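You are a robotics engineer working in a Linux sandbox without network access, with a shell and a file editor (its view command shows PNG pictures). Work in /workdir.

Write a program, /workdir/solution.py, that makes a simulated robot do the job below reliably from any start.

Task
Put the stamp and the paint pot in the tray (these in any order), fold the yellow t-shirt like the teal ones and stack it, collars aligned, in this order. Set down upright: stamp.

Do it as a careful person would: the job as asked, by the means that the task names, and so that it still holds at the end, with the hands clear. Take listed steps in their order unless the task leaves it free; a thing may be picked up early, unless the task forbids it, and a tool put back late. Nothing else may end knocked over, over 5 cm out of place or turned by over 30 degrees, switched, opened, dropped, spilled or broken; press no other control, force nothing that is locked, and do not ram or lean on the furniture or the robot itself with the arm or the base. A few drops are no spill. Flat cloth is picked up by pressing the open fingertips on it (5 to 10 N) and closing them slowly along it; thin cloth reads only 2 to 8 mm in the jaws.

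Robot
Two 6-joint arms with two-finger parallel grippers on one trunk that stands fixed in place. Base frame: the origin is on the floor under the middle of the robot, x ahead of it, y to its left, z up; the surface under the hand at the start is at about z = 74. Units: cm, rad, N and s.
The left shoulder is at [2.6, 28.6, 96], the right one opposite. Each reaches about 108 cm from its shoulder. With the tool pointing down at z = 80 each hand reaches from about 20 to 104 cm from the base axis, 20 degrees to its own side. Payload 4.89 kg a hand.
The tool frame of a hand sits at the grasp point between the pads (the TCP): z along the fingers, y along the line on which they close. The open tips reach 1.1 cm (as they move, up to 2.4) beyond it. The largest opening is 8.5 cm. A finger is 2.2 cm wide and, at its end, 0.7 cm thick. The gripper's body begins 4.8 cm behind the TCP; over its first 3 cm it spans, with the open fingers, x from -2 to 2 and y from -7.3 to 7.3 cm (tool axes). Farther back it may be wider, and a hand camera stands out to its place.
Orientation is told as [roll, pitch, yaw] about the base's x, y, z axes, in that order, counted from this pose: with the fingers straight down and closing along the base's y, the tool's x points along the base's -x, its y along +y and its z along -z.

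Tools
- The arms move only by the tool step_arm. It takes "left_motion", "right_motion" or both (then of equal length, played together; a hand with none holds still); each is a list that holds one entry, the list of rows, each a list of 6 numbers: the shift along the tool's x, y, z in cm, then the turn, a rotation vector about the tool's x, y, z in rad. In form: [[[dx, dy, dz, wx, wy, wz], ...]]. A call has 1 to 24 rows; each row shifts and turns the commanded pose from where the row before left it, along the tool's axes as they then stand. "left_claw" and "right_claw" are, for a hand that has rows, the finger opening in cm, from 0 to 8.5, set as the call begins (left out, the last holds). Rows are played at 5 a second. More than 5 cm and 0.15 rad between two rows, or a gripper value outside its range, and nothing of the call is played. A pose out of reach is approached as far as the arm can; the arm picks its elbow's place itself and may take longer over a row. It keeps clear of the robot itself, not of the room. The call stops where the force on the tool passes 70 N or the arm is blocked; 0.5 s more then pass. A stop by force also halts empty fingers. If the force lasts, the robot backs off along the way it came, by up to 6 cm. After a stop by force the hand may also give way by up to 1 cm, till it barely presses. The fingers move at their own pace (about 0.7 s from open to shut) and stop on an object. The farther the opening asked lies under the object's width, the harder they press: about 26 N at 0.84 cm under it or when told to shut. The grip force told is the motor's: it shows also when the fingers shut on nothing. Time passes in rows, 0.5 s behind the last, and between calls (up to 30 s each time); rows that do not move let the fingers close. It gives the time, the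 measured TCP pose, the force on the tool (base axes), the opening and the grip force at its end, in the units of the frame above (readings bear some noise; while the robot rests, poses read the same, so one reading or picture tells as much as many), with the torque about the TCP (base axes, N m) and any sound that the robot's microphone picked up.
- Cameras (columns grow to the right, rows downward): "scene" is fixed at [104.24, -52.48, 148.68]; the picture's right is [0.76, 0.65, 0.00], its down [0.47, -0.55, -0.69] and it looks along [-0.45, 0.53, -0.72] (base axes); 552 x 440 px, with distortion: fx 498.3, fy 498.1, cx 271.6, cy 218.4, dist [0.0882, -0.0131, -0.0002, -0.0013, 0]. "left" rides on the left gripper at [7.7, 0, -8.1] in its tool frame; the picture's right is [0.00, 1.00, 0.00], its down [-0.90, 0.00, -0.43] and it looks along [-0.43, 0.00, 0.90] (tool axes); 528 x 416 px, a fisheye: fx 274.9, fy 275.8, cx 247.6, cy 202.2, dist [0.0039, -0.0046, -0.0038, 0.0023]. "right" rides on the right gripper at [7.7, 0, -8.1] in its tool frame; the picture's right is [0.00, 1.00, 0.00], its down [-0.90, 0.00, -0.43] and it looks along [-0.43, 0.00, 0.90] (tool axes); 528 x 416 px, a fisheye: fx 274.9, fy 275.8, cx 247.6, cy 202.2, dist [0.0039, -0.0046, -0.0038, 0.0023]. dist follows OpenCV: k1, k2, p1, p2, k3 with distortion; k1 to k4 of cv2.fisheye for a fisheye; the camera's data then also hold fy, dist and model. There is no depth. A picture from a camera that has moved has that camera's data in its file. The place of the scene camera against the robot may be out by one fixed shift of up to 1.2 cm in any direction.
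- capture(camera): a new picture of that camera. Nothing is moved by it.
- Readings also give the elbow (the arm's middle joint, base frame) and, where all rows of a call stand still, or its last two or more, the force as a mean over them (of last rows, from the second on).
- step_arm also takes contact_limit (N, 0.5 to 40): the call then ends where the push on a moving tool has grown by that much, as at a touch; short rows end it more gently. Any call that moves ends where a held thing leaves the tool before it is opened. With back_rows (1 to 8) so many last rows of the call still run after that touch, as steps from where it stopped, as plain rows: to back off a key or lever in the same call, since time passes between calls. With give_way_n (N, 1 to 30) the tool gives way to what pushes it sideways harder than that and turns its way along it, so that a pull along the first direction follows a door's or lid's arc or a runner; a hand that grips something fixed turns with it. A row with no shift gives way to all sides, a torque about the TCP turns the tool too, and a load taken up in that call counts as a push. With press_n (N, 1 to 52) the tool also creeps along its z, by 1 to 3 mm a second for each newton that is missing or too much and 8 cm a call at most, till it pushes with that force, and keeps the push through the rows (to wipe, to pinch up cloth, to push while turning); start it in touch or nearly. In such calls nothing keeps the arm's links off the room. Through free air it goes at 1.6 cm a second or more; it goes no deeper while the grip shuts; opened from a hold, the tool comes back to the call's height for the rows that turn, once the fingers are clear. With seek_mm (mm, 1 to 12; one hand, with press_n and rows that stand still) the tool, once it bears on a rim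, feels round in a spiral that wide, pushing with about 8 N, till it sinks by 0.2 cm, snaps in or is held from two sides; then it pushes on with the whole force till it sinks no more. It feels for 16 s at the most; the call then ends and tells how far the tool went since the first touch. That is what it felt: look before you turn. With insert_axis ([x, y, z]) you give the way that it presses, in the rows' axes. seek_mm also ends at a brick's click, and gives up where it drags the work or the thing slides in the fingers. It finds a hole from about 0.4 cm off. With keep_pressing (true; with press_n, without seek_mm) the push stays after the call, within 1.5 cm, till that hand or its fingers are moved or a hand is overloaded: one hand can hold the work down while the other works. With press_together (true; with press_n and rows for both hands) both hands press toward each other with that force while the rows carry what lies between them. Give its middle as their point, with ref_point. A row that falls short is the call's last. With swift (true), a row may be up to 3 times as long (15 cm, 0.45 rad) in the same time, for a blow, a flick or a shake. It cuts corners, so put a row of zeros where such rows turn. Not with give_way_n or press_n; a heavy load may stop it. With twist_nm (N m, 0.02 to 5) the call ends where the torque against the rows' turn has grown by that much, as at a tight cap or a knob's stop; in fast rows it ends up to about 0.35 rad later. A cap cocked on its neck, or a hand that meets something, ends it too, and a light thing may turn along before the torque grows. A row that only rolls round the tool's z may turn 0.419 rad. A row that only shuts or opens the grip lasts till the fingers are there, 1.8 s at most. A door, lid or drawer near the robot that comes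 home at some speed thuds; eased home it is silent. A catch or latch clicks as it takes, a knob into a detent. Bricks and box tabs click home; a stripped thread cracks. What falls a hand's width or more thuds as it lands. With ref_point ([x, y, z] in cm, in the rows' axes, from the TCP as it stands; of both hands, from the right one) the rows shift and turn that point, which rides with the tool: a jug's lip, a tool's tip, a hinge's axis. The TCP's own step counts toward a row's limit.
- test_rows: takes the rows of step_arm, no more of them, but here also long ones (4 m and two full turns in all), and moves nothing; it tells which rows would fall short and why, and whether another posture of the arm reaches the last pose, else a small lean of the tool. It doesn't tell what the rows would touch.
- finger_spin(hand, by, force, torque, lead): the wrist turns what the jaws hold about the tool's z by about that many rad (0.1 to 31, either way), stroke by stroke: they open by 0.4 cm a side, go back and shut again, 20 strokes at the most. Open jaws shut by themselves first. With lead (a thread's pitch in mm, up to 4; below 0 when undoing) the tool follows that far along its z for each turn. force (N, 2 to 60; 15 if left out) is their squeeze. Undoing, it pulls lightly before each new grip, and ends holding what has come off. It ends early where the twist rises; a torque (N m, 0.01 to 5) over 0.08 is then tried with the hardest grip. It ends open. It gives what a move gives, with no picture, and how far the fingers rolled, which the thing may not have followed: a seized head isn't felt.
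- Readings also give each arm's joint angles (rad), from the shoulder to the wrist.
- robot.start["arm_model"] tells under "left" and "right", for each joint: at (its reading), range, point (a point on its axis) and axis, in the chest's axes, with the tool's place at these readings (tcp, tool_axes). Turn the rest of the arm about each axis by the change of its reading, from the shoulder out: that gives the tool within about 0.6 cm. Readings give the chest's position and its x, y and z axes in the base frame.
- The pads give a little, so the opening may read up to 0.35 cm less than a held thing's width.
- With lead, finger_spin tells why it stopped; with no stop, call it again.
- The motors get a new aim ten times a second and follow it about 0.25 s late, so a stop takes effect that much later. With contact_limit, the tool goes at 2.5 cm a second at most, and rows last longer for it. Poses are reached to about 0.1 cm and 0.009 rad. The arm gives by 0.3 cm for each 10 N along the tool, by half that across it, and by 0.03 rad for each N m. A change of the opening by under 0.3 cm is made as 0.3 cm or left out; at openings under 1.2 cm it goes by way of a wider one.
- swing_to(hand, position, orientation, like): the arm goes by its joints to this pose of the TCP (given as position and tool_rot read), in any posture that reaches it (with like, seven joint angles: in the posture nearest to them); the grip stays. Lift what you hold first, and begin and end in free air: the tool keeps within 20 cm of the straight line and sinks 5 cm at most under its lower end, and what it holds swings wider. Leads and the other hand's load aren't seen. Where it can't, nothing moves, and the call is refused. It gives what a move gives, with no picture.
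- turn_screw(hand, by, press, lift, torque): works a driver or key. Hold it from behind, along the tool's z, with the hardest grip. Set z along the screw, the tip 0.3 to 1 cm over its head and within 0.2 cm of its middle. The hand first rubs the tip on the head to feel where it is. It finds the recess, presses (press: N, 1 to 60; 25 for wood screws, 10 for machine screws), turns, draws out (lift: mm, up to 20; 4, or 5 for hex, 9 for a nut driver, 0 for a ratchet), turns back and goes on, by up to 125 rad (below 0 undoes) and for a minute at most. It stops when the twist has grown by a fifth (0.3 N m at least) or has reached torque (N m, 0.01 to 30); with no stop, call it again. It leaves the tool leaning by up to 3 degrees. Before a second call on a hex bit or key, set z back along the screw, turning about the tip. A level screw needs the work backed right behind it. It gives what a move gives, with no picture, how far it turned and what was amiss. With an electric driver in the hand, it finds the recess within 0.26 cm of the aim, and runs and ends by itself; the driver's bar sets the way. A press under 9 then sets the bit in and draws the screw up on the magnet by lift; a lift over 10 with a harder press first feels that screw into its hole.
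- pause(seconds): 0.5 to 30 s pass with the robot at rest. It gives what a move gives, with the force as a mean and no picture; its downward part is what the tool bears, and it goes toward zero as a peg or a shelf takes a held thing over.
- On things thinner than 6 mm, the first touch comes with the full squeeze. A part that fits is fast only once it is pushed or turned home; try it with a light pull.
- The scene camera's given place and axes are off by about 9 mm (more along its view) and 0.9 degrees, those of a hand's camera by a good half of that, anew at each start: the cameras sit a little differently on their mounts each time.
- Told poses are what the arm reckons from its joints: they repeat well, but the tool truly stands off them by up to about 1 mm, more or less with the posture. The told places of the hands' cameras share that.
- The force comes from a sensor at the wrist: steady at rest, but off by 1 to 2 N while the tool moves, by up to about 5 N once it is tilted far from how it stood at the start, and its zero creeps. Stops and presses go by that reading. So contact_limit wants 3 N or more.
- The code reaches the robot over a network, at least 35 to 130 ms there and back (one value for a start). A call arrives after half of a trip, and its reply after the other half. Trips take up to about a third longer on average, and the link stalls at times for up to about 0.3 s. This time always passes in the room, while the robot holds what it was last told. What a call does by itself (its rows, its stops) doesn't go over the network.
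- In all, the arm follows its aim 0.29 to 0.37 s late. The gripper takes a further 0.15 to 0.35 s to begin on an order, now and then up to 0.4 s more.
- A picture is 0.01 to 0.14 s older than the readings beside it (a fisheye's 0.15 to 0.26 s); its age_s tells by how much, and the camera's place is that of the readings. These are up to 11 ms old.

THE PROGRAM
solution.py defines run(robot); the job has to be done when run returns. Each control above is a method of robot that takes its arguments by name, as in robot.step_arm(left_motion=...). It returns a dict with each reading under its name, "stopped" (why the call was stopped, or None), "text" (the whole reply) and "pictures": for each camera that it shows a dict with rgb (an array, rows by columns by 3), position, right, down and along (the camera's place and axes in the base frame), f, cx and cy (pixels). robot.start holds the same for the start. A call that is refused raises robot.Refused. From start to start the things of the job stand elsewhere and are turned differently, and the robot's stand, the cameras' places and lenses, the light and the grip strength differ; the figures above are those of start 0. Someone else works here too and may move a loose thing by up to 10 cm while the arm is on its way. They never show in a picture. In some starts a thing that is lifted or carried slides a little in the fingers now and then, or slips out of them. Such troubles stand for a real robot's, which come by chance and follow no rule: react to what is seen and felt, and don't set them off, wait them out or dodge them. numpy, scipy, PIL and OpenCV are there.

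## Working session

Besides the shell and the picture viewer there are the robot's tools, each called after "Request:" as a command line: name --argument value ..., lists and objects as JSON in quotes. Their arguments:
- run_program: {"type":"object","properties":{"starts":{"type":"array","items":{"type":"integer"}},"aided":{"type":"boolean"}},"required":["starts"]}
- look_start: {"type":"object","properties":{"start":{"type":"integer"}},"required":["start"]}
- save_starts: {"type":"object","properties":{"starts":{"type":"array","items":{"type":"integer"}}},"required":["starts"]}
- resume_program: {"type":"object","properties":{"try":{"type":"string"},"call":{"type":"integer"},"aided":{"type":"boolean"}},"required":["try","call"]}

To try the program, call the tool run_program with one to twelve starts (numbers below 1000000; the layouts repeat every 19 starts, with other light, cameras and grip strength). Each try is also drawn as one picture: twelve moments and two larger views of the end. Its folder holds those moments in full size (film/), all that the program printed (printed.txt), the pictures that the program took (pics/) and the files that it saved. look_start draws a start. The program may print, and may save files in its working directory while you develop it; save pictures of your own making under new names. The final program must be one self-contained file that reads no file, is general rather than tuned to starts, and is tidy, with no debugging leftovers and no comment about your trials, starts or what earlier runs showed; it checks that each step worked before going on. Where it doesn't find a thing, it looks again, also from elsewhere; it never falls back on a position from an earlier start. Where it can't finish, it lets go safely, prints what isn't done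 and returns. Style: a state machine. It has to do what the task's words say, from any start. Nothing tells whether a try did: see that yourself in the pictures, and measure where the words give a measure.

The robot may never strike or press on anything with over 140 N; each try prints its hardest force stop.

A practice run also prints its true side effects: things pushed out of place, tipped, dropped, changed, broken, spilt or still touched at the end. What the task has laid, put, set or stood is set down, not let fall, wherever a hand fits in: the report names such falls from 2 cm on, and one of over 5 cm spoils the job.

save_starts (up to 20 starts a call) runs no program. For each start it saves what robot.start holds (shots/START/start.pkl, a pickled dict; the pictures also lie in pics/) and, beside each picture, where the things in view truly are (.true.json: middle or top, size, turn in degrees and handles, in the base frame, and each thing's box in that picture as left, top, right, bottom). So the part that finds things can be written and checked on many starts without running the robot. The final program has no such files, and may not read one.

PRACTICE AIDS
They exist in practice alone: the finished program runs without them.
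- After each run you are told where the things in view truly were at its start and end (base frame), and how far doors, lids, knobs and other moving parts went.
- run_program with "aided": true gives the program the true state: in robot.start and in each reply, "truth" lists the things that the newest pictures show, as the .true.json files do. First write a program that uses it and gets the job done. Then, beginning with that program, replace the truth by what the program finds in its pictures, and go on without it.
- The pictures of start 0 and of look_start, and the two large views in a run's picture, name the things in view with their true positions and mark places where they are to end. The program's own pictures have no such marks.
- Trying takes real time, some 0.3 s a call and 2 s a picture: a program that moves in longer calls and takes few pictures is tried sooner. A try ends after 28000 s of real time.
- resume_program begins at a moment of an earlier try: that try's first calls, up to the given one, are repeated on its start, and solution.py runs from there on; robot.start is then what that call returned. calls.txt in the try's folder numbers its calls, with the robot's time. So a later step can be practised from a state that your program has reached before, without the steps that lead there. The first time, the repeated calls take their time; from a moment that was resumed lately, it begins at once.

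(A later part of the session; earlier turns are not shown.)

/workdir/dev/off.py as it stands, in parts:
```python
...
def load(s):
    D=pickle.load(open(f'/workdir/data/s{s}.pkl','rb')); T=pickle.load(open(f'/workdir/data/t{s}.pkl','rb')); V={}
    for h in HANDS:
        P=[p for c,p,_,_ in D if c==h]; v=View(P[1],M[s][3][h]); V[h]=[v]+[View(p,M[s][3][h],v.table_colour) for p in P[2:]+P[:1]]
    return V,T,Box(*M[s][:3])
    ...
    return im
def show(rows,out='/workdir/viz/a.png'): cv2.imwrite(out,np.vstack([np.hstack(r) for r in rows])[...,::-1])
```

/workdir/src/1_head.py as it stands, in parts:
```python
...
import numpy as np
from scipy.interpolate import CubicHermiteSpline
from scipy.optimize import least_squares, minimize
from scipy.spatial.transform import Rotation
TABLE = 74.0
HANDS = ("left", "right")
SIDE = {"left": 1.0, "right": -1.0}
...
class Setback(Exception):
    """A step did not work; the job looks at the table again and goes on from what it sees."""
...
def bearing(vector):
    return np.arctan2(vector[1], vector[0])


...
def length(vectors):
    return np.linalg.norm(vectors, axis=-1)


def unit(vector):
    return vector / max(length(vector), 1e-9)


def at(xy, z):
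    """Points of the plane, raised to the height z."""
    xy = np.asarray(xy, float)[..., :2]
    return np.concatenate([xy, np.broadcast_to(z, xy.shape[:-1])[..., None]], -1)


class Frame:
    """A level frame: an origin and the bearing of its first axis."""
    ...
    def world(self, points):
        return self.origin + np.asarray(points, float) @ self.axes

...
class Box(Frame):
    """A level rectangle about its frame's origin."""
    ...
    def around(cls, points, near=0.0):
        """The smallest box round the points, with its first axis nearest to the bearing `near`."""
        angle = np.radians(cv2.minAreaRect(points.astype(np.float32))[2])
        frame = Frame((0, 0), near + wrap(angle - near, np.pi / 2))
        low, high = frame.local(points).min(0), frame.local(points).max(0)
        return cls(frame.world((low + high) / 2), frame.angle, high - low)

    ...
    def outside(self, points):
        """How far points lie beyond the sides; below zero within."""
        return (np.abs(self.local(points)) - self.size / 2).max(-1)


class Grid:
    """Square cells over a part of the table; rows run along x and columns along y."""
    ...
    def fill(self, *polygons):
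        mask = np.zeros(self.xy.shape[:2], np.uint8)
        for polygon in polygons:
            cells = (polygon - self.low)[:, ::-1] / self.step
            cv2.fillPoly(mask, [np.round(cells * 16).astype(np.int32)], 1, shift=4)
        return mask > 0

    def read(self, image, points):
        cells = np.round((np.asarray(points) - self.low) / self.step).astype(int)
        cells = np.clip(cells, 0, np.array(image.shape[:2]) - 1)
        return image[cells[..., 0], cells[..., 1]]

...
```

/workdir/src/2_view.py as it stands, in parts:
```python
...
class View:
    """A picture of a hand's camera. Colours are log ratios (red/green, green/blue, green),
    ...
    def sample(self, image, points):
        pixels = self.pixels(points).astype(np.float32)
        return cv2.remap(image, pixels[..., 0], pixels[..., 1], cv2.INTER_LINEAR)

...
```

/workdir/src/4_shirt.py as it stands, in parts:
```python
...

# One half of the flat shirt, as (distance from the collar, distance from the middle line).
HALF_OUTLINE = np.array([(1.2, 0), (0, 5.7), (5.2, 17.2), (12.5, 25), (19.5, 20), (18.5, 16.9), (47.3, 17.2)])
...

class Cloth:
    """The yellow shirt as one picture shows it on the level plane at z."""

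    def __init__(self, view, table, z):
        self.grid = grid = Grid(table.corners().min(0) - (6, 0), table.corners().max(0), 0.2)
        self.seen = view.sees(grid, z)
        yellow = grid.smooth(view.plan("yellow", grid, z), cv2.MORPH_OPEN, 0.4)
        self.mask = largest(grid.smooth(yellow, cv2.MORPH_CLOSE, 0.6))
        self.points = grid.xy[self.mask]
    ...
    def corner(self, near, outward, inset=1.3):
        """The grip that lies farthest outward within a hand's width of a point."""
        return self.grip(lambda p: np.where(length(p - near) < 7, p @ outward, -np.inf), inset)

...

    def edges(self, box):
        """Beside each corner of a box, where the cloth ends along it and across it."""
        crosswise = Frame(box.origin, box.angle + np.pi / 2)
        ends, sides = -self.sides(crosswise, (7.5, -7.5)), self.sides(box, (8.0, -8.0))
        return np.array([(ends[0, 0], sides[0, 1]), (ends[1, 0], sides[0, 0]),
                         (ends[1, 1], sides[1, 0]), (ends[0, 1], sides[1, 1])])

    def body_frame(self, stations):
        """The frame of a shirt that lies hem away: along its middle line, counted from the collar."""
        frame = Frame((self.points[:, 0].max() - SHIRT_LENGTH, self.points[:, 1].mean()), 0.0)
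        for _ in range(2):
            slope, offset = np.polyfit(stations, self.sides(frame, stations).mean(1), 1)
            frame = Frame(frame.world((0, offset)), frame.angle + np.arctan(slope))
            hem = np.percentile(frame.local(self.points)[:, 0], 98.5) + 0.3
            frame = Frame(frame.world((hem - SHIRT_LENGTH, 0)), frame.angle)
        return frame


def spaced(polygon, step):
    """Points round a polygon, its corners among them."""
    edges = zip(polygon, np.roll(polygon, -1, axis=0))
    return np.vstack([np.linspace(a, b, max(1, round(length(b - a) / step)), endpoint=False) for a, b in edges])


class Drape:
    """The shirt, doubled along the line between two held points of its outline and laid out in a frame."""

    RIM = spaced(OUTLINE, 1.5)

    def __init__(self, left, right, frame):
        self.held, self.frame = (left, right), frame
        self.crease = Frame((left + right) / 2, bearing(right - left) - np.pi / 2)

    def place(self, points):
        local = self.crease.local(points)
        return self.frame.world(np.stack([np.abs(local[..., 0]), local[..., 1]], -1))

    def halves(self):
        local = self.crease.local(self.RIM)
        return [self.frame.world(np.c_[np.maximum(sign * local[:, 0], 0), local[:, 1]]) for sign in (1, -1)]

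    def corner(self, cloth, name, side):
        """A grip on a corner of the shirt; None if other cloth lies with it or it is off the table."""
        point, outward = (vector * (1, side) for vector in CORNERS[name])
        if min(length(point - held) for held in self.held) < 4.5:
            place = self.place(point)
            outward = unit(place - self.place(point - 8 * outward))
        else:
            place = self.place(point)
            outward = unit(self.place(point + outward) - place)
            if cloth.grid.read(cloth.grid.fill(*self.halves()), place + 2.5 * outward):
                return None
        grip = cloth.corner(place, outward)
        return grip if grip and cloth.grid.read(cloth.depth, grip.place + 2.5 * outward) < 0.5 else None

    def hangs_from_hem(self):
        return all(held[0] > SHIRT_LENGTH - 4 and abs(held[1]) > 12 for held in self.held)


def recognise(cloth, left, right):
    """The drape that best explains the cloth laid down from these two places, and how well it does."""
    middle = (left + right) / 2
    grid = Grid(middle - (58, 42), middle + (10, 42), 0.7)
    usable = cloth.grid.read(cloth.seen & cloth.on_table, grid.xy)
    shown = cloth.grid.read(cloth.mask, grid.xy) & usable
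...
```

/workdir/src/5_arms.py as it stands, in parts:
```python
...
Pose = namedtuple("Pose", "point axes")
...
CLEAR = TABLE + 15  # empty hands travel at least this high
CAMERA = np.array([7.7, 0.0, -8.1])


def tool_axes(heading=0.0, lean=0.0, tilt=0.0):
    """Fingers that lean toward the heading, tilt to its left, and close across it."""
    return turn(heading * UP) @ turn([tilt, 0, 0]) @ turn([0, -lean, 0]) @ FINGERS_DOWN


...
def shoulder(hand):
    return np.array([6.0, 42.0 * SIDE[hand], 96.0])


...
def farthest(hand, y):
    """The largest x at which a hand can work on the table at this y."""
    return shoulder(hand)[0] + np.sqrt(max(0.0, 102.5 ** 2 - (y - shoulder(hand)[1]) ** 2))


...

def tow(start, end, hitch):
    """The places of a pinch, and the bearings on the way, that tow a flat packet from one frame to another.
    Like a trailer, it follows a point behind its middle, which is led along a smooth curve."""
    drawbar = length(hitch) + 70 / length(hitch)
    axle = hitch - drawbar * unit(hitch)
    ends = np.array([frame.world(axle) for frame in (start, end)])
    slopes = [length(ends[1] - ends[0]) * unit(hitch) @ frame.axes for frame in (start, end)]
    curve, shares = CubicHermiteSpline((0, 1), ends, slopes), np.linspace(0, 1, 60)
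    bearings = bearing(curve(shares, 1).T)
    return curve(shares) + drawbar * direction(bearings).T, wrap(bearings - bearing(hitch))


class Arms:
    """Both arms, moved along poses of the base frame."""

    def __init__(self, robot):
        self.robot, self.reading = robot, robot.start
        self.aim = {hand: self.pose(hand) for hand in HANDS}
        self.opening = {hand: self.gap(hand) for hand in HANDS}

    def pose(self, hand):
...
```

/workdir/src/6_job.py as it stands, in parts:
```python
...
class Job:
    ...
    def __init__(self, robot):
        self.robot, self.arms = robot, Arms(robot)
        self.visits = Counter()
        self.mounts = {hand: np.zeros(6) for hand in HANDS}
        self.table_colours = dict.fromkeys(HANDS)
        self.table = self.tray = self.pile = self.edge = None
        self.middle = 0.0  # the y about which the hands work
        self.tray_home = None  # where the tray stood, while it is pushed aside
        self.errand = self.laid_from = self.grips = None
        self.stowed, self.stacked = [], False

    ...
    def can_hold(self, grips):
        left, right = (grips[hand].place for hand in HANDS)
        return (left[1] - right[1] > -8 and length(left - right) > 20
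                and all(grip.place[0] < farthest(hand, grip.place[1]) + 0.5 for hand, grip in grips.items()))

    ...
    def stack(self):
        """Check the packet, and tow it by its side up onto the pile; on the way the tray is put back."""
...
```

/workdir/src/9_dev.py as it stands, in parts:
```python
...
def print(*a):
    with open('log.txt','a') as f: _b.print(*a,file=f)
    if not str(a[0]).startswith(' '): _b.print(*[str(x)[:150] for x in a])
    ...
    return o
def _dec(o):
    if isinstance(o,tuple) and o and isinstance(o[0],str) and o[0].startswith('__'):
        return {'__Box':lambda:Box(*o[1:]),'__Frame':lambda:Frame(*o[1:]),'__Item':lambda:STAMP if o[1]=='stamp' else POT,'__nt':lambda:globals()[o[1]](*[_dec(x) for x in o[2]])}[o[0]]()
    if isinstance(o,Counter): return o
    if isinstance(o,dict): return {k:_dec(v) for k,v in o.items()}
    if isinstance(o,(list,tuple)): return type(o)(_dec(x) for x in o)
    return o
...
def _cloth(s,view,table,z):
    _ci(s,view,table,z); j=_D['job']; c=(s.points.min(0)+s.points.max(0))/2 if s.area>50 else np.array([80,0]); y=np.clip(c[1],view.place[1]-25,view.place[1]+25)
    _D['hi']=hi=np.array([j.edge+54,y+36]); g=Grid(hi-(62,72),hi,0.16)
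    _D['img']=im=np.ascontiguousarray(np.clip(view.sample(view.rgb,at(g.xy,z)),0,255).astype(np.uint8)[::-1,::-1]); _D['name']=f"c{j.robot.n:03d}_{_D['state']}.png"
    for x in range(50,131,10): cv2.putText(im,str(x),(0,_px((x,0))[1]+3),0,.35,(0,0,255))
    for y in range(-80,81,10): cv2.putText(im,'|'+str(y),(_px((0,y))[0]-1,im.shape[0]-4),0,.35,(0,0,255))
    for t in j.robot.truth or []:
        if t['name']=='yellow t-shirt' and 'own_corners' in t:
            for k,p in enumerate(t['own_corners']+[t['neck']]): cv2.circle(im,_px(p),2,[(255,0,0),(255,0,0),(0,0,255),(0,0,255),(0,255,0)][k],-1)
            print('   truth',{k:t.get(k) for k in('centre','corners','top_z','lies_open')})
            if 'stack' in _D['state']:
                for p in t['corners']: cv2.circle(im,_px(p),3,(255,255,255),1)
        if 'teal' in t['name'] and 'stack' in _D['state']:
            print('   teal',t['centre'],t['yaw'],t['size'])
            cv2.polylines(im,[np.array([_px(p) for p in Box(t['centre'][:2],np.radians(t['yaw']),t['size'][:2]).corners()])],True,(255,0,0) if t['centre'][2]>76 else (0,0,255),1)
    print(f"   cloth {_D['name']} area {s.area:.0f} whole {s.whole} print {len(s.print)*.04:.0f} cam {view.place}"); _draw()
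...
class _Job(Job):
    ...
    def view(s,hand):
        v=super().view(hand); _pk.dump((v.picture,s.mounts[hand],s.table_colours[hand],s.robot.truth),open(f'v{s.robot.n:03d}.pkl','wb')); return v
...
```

```bash
cd /workdir; cp -r src /tmp/src_020; python3 - <<'EOF'
import re
s=open('src/4_shirt.py').read()
head=s[:s.index('# One half of the flat shirt')]
cloth=s[s.index('class Cloth:'):s.index('    def edges(self, box):')]
body=s[s.index('    def body_frame(self'):s.index('def spaced(')]
spaced=s[s.index('def spaced('):s.index('class Drape:')]
new=head+'''# The flat shirt seen from its back, as (distance from the collar, distance from the middle line).
HALF_OUTLINE = np.array([(1.2, 0), (0, 5.7), (5.2, 17.2), (12.5, 25), (19.5, 20), (18.5, 16.9), (47.3, 17.2)])
OUTLINE = np.vstack([HALF_OUTLINE, HALF_OUTLINE[:0:-1] * (1, -1)])
SHIRT_LENGTH = HALF_OUTLINE[-1, 0]
PRINT = np.array([16.0, 0.0])
# Its four tips in their order round it, two of the sleeves and two of the hem, and the way out at each.
TIPS = np.array([(12.5, 25), (12.5, -25), (47.3, -17.2), (47.3, 17.2)])
TIP_WAYS = np.array([(0.1, 1), (0.1, -1), (0.707, -0.707), (0.707, 0.707)])
# Laid out from BY_HEM (the tips in the left and the right hand), the shirt is flat and face down.
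# From any other two tips it takes so many more lays, since the arms cannot cross.
BY_HEM, BY_SLEEVES = (3, 2), (0, 1)
LAYS_TO_GO = {BY_HEM: 0, BY_SLEEVES: 1, (0, 2): 2, (3, 1): 2, (1, 2): 3, (2, 1): 3, (0, 3): 3, (3, 0): 3,
              (2, 0): 4, (1, 3): 4, (1, 0): 5, (2, 3): 5}
Grip = namedtuple("Grip", "place inward")  # a place to pinch, and the way from there into the cloth


'''+cloth+body.rstrip()+'''

    def packet(self, near):
        """The box of the folded shirt, squared to its sides and its fold, and how far these stray from it."""
        stations = np.arange(-8, 8.1, 1.0)
        frame = Box.around(self.points, near)
        for _ in range(2):
            fold = self.sides(Frame(frame.origin, frame.angle + np.pi / 2), stations)[:, 1]
            slopes = np.polyfit(stations, np.c_[self.sides(frame, stations), fold], 1)[0]
            frame = Frame(frame.origin, frame.angle + slopes.mean())
        sides = self.sides(frame, np.arange(-10, 8.1, 1.0))
        fold = -self.sides(Frame(frame.origin, frame.angle + np.pi / 2), stations)[:, 1]
        low = np.array([np.median(fold), np.median(sides[:, 0])])
        high = np.array([np.percentile(frame.local(self.points)[:, 0], 99.5), np.median(sides[:, 1])])
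        box = Box(frame.world((low + high) / 2), frame.angle, high - low)
        dent = np.abs(np.r_[fold - low[0], sides[:, 0] - low[1], sides[:, 1] - high[1]]).max()
        return box, max(box.outside(self.points).max(), 0.6 * dent)


'''+spaced+'''class Drape:
    """The shirt, doubled along the line between two held points of its outline and laid out in a frame."""

    RIM = spaced(OUTLINE, 1.5)

    def __init__(self, left, right, frame):
        self.held, self.frame = np.array([left, right]), frame
        self.crease = Frame((left + right) / 2, bearing(right - left) - np.pi / 2)

    def place(self, points):
        local = self.crease.local(points)
        return self.frame.world(np.stack([np.abs(local[..., 0]), local[..., 1]], -1))

    def halves(self):
        local = self.crease.local(self.RIM)
        return [self.frame.world(np.c_[np.maximum(sign * local[:, 0], 0), local[:, 1]]) for sign in (1, -1)]

    def overlap(self, point):
        """How far within the other half a point of the shirt comes to lie; below zero if it is clear of it."""
        opposite = self.crease.world(self.crease.local(point) * (-1, 1))
        return cv2.pointPolygonTest(OUTLINE.astype(np.float32), tuple(map(float, opposite)), True)

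    def right_way_up(self, cloth, tips):
        """This drape or its twin with the other face up: as the print tells, or else the tips that were held."""
        shows_print = (self.frame.local(cloth.print)[:, 0] > 3).sum() * cloth.grid.step ** 2 > 1.0
        if tips is not None and not shows_print and self.overlap(PRINT) > -3:
            keep = self.held[:, 1] @ TIPS[list(tips), 1] > 0
        else:
            keep = shows_print == (self.crease.local(PRINT)[0] < 0)
        return self if keep else Drape(*self.held * (1, -1), self.frame)

    def grip(self, cloth, tip):
        """A grip on a tip of the shirt; None if other cloth lies with it or it is off the table."""
        point, way = TIPS[tip], TIP_WAYS[tip]
        distances = length(self.held - point)
        if distances.min() < (11.5 if tip in BY_SLEEVES else 7.5):
            hand = distances.argmin()
            outward = np.array([-0.5, 0.87 if hand else -0.87]) @ self.frame.axes
            return cloth.corner(self.place(self.held[hand]), outward)
        place = self.place(point)
        outward = unit(self.place(point + way) - place)
        if self.overlap(point - 1.5 * way) > -1.0:
            return None
        grip = cloth.corner(place, outward)
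        hangs = grip and tip in BY_SLEEVES and not cloth.grid.read(cloth.on_table, grip.place + outward)
        return grip if hangs or grip and cloth.grid.read(cloth.depth, grip.place + 2.5 * outward) < 0.5 else None


def recognise(cloth, left, right):
    """The drape that best explains the cloth laid down from these two places, and how well it does."""
    middle = (left + right) / 2
    grid = Grid(middle - (58, 42), middle + (10, 42), 0.7)
    usable = cloth.grid.read(cloth.seen & cloth.on_table, grid.xy)
    shown = cloth.grid.read(cloth.mask, grid.xy) & usable

    def drape(pair, shift):
        return Drape(*pair, Frame(middle + (1, 0) + shift[:2], bearing(right - left) - np.pi / 2 + shift[2] / 30))

    def mismatch(shift, pair):
        model = drape(pair, shift)
        shape = grid.fill(*model.halves()) & usable
        astray = max(0, length(model.place(PRINT) - cloth.print.mean(0)) - 6) if len(cloth.print) > 50 else 0
        return 1 - np.count_nonzero(shape & shown) / max(1, np.count_nonzero(shape | shown)) + 0.01 * astray

    holds = spaced(OUTLINE, 3.5)
    pairs = [(a, b) for a in holds for b in holds
             if a[1] + b[1] >= 0 and -5 < length(a - b) - length(left - right) < 8]
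    pairs.sort(key=lambda pair: mismatch(np.zeros(3), pair))
    simplex = np.vstack([np.zeros(3), 1.5 * np.eye(3)])
    fits = [(minimize(mismatch, np.zeros(3), (pair,), "Nelder-Mead",
                      options=dict(initial_simplex=simplex, maxfev=50)), pair) for pair in pairs[:14]]
    if not fits:
        raise Setback("the shirt was not held by two far points")
    fit, pair = min(fits, key=lambda entry: entry[0].fun)
    return drape(pair, fit.x), 1 - fit.fun


'''
open('src/4_shirt.py','w').write(new)

s=open('src/5_arms.py').read()
i=s.index('def tow('); j=s.index('class Arms:')
s=s[:i]+'''def can_hold(places):
    """Whether both hands can pinch at their places, the nearer one clear of the other's arm."""
    near, far = sorted(HANDS, key=lambda hand: places[hand][0])
    arm = Frame(places[far], bearing(places[far] - shoulder(far)[:2]))
    return (SIDE[near] * arm.local(places[near])[1] > 10 and length(places[near] - places[far]) > 20
            and all(place[0] < farthest(hand, place[1]) + 0.5 for hand, place in places.items()))


def fingertips_at(point, axes):
    return Pose(point - FINGERTIPS * axes[:, 2], axes)


def side_hold(hand, frame, place, height, lean=0.65, tilt=0.55):
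    """The pose, slanted forward and inward, that has the fingertips at a place of a frame."""
    return fingertips_at(at(frame.world(place), TABLE + height), tool_axes(frame.angle, lean, -SIDE[hand] * tilt))


'''+s[j:]
s=s.replace("CAMERA = np.array([7.7, 0.0, -8.1])","CAMERA = np.array([7.7, 0.0, -8.1])\nFINGERTIPS = 2.2  # how far the nearly shut fingers reach beyond the TCP")
open('src/5_arms.py','w').write(s)
s=open('src/1_head.py').read().replace("from scipy.interpolate import CubicHermiteSpline\n","")
open('src/1_head.py','w').write(s)
EOF
cat > dev/insp.py <<'EOF'
import sys,re,os
exec(''.join(open(f).read() for f in sorted(__import__('glob').glob('/workdir/src/[1-5]_*.py'))))
import pickle,glob,time
np.set_printoptions(suppress=True,linewidth=200,precision=1)
dev=open('/workdir/src/9_dev.py').read(); exec(dev[dev.index('def _dec'):dev.index('_D={}')]); Errand=namedtuple('Errand','a b c d')
ims=[]
for run in sys.argv[1:]:
  for st in sorted(glob.glob(run+'/st*_inspect.pkl')):
    d=pickle.load(open(st,'rb')); J=_dec(d['job']); n=d['n']
    cs=[c for c in sorted(glob.glob(run+'/c*_inspect.png')) if n<int(c[-15:-12])<=n+5]
    if not cs: continue
    k=int(cs[-1][-15:-12]); p,m,c,truth=pickle.load(open(f'{run}/v{k:03d}.pkl','rb')); view=View(p,m,c)
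    cloth=Cloth(view,J['table'],TABLE+.5); t=time.time(); dr,mt=recognise(cloth,*J['laid_from']); dr=dr.right_way_up(cloth,J.get('tips'))
    G=[dr.grip(cloth,i) for i in range(4)]
    opts=[(LAYS_TO_GO[(a,b)],a,b) for a,b in LAYS_TO_GO if G[a] and G[b] and can_hold(dict(left=G[a].place,right=G[b].place))]
    c=(cloth.points.min(0)+cloth.points.max(0))/2; hi=c+(26,33); S=0.24; g=Grid(hi-(52,66),hi,S)
    im=np.ascontiguousarray(np.clip(view.sample(view.rgb,at(g.xy,TABLE+.5)),0,255).astype(np.uint8)[::-1,::-1]); px=lambda p:(int((hi[1]-p[1])/S),int((hi[0]-p[0])/S))
    for h in dr.halves(): cv2.polylines(im,[np.array([px(p) for p in h])],True,(0,90,255),1)
    for t in truth or []:
        if 'own_corners' in t:
            for i,p in enumerate(t['own_corners']): cv2.circle(im,px(p),3,[(255,0,0),(255,120,120),(0,0,255),(0,200,255)][i],-1)
    for i,gp in enumerate(G):
        if gp: cv2.drawMarker(im,px(gp.place),(0,0,0),0,9,1); cv2.putText(im,str(i),(px(gp.place)[0]+4,px(gp.place)[1]-3),0,.5,(255,255,255))
    cv2.putText(im,f"{run.split('start')[1]}:{k} {mt:.2f} {min(opts) if opts else None}",(3,14),0,.45,(255,255,255))
    print(run[-2:],k,dr.held.ravel(),round(mt,2),'pr',round(len(cloth.print)*.04,1),sorted(opts)[:3])
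    ims.append(cv2.resize(im,(275,217)))
while len(ims)%6: ims.append(ims[0]*0)
cv2.imwrite('/workdir/viz/a.png',np.vstack([np.hstack(ims[i:i+6]) for i in range(0,len(ims),6)])[...,::-1])
EOF
python3 dev/insp.py runs/020_start{17,1,0,9,13,11} > /tmp/insp.txt; tail -3 /tmp/insp.txt
```

```text
11 114 [ 12.5  25.    7.6 -19.8] 0.97 pr 4.7 [(0, 3, 2), (2, 3, 1), (3, 2, 1)]
11 124 [ 40.1 -17.1  10.1 -22.4] 0.89 pr 0.0 [(2, 3, 1), (3, 2, 1)]
11 134 [ 47.3  17.2  47.3 -13.8] 0.93 pr 0.0 [(0, 3, 2), (1, 0, 1), (2, 0, 2)]
```

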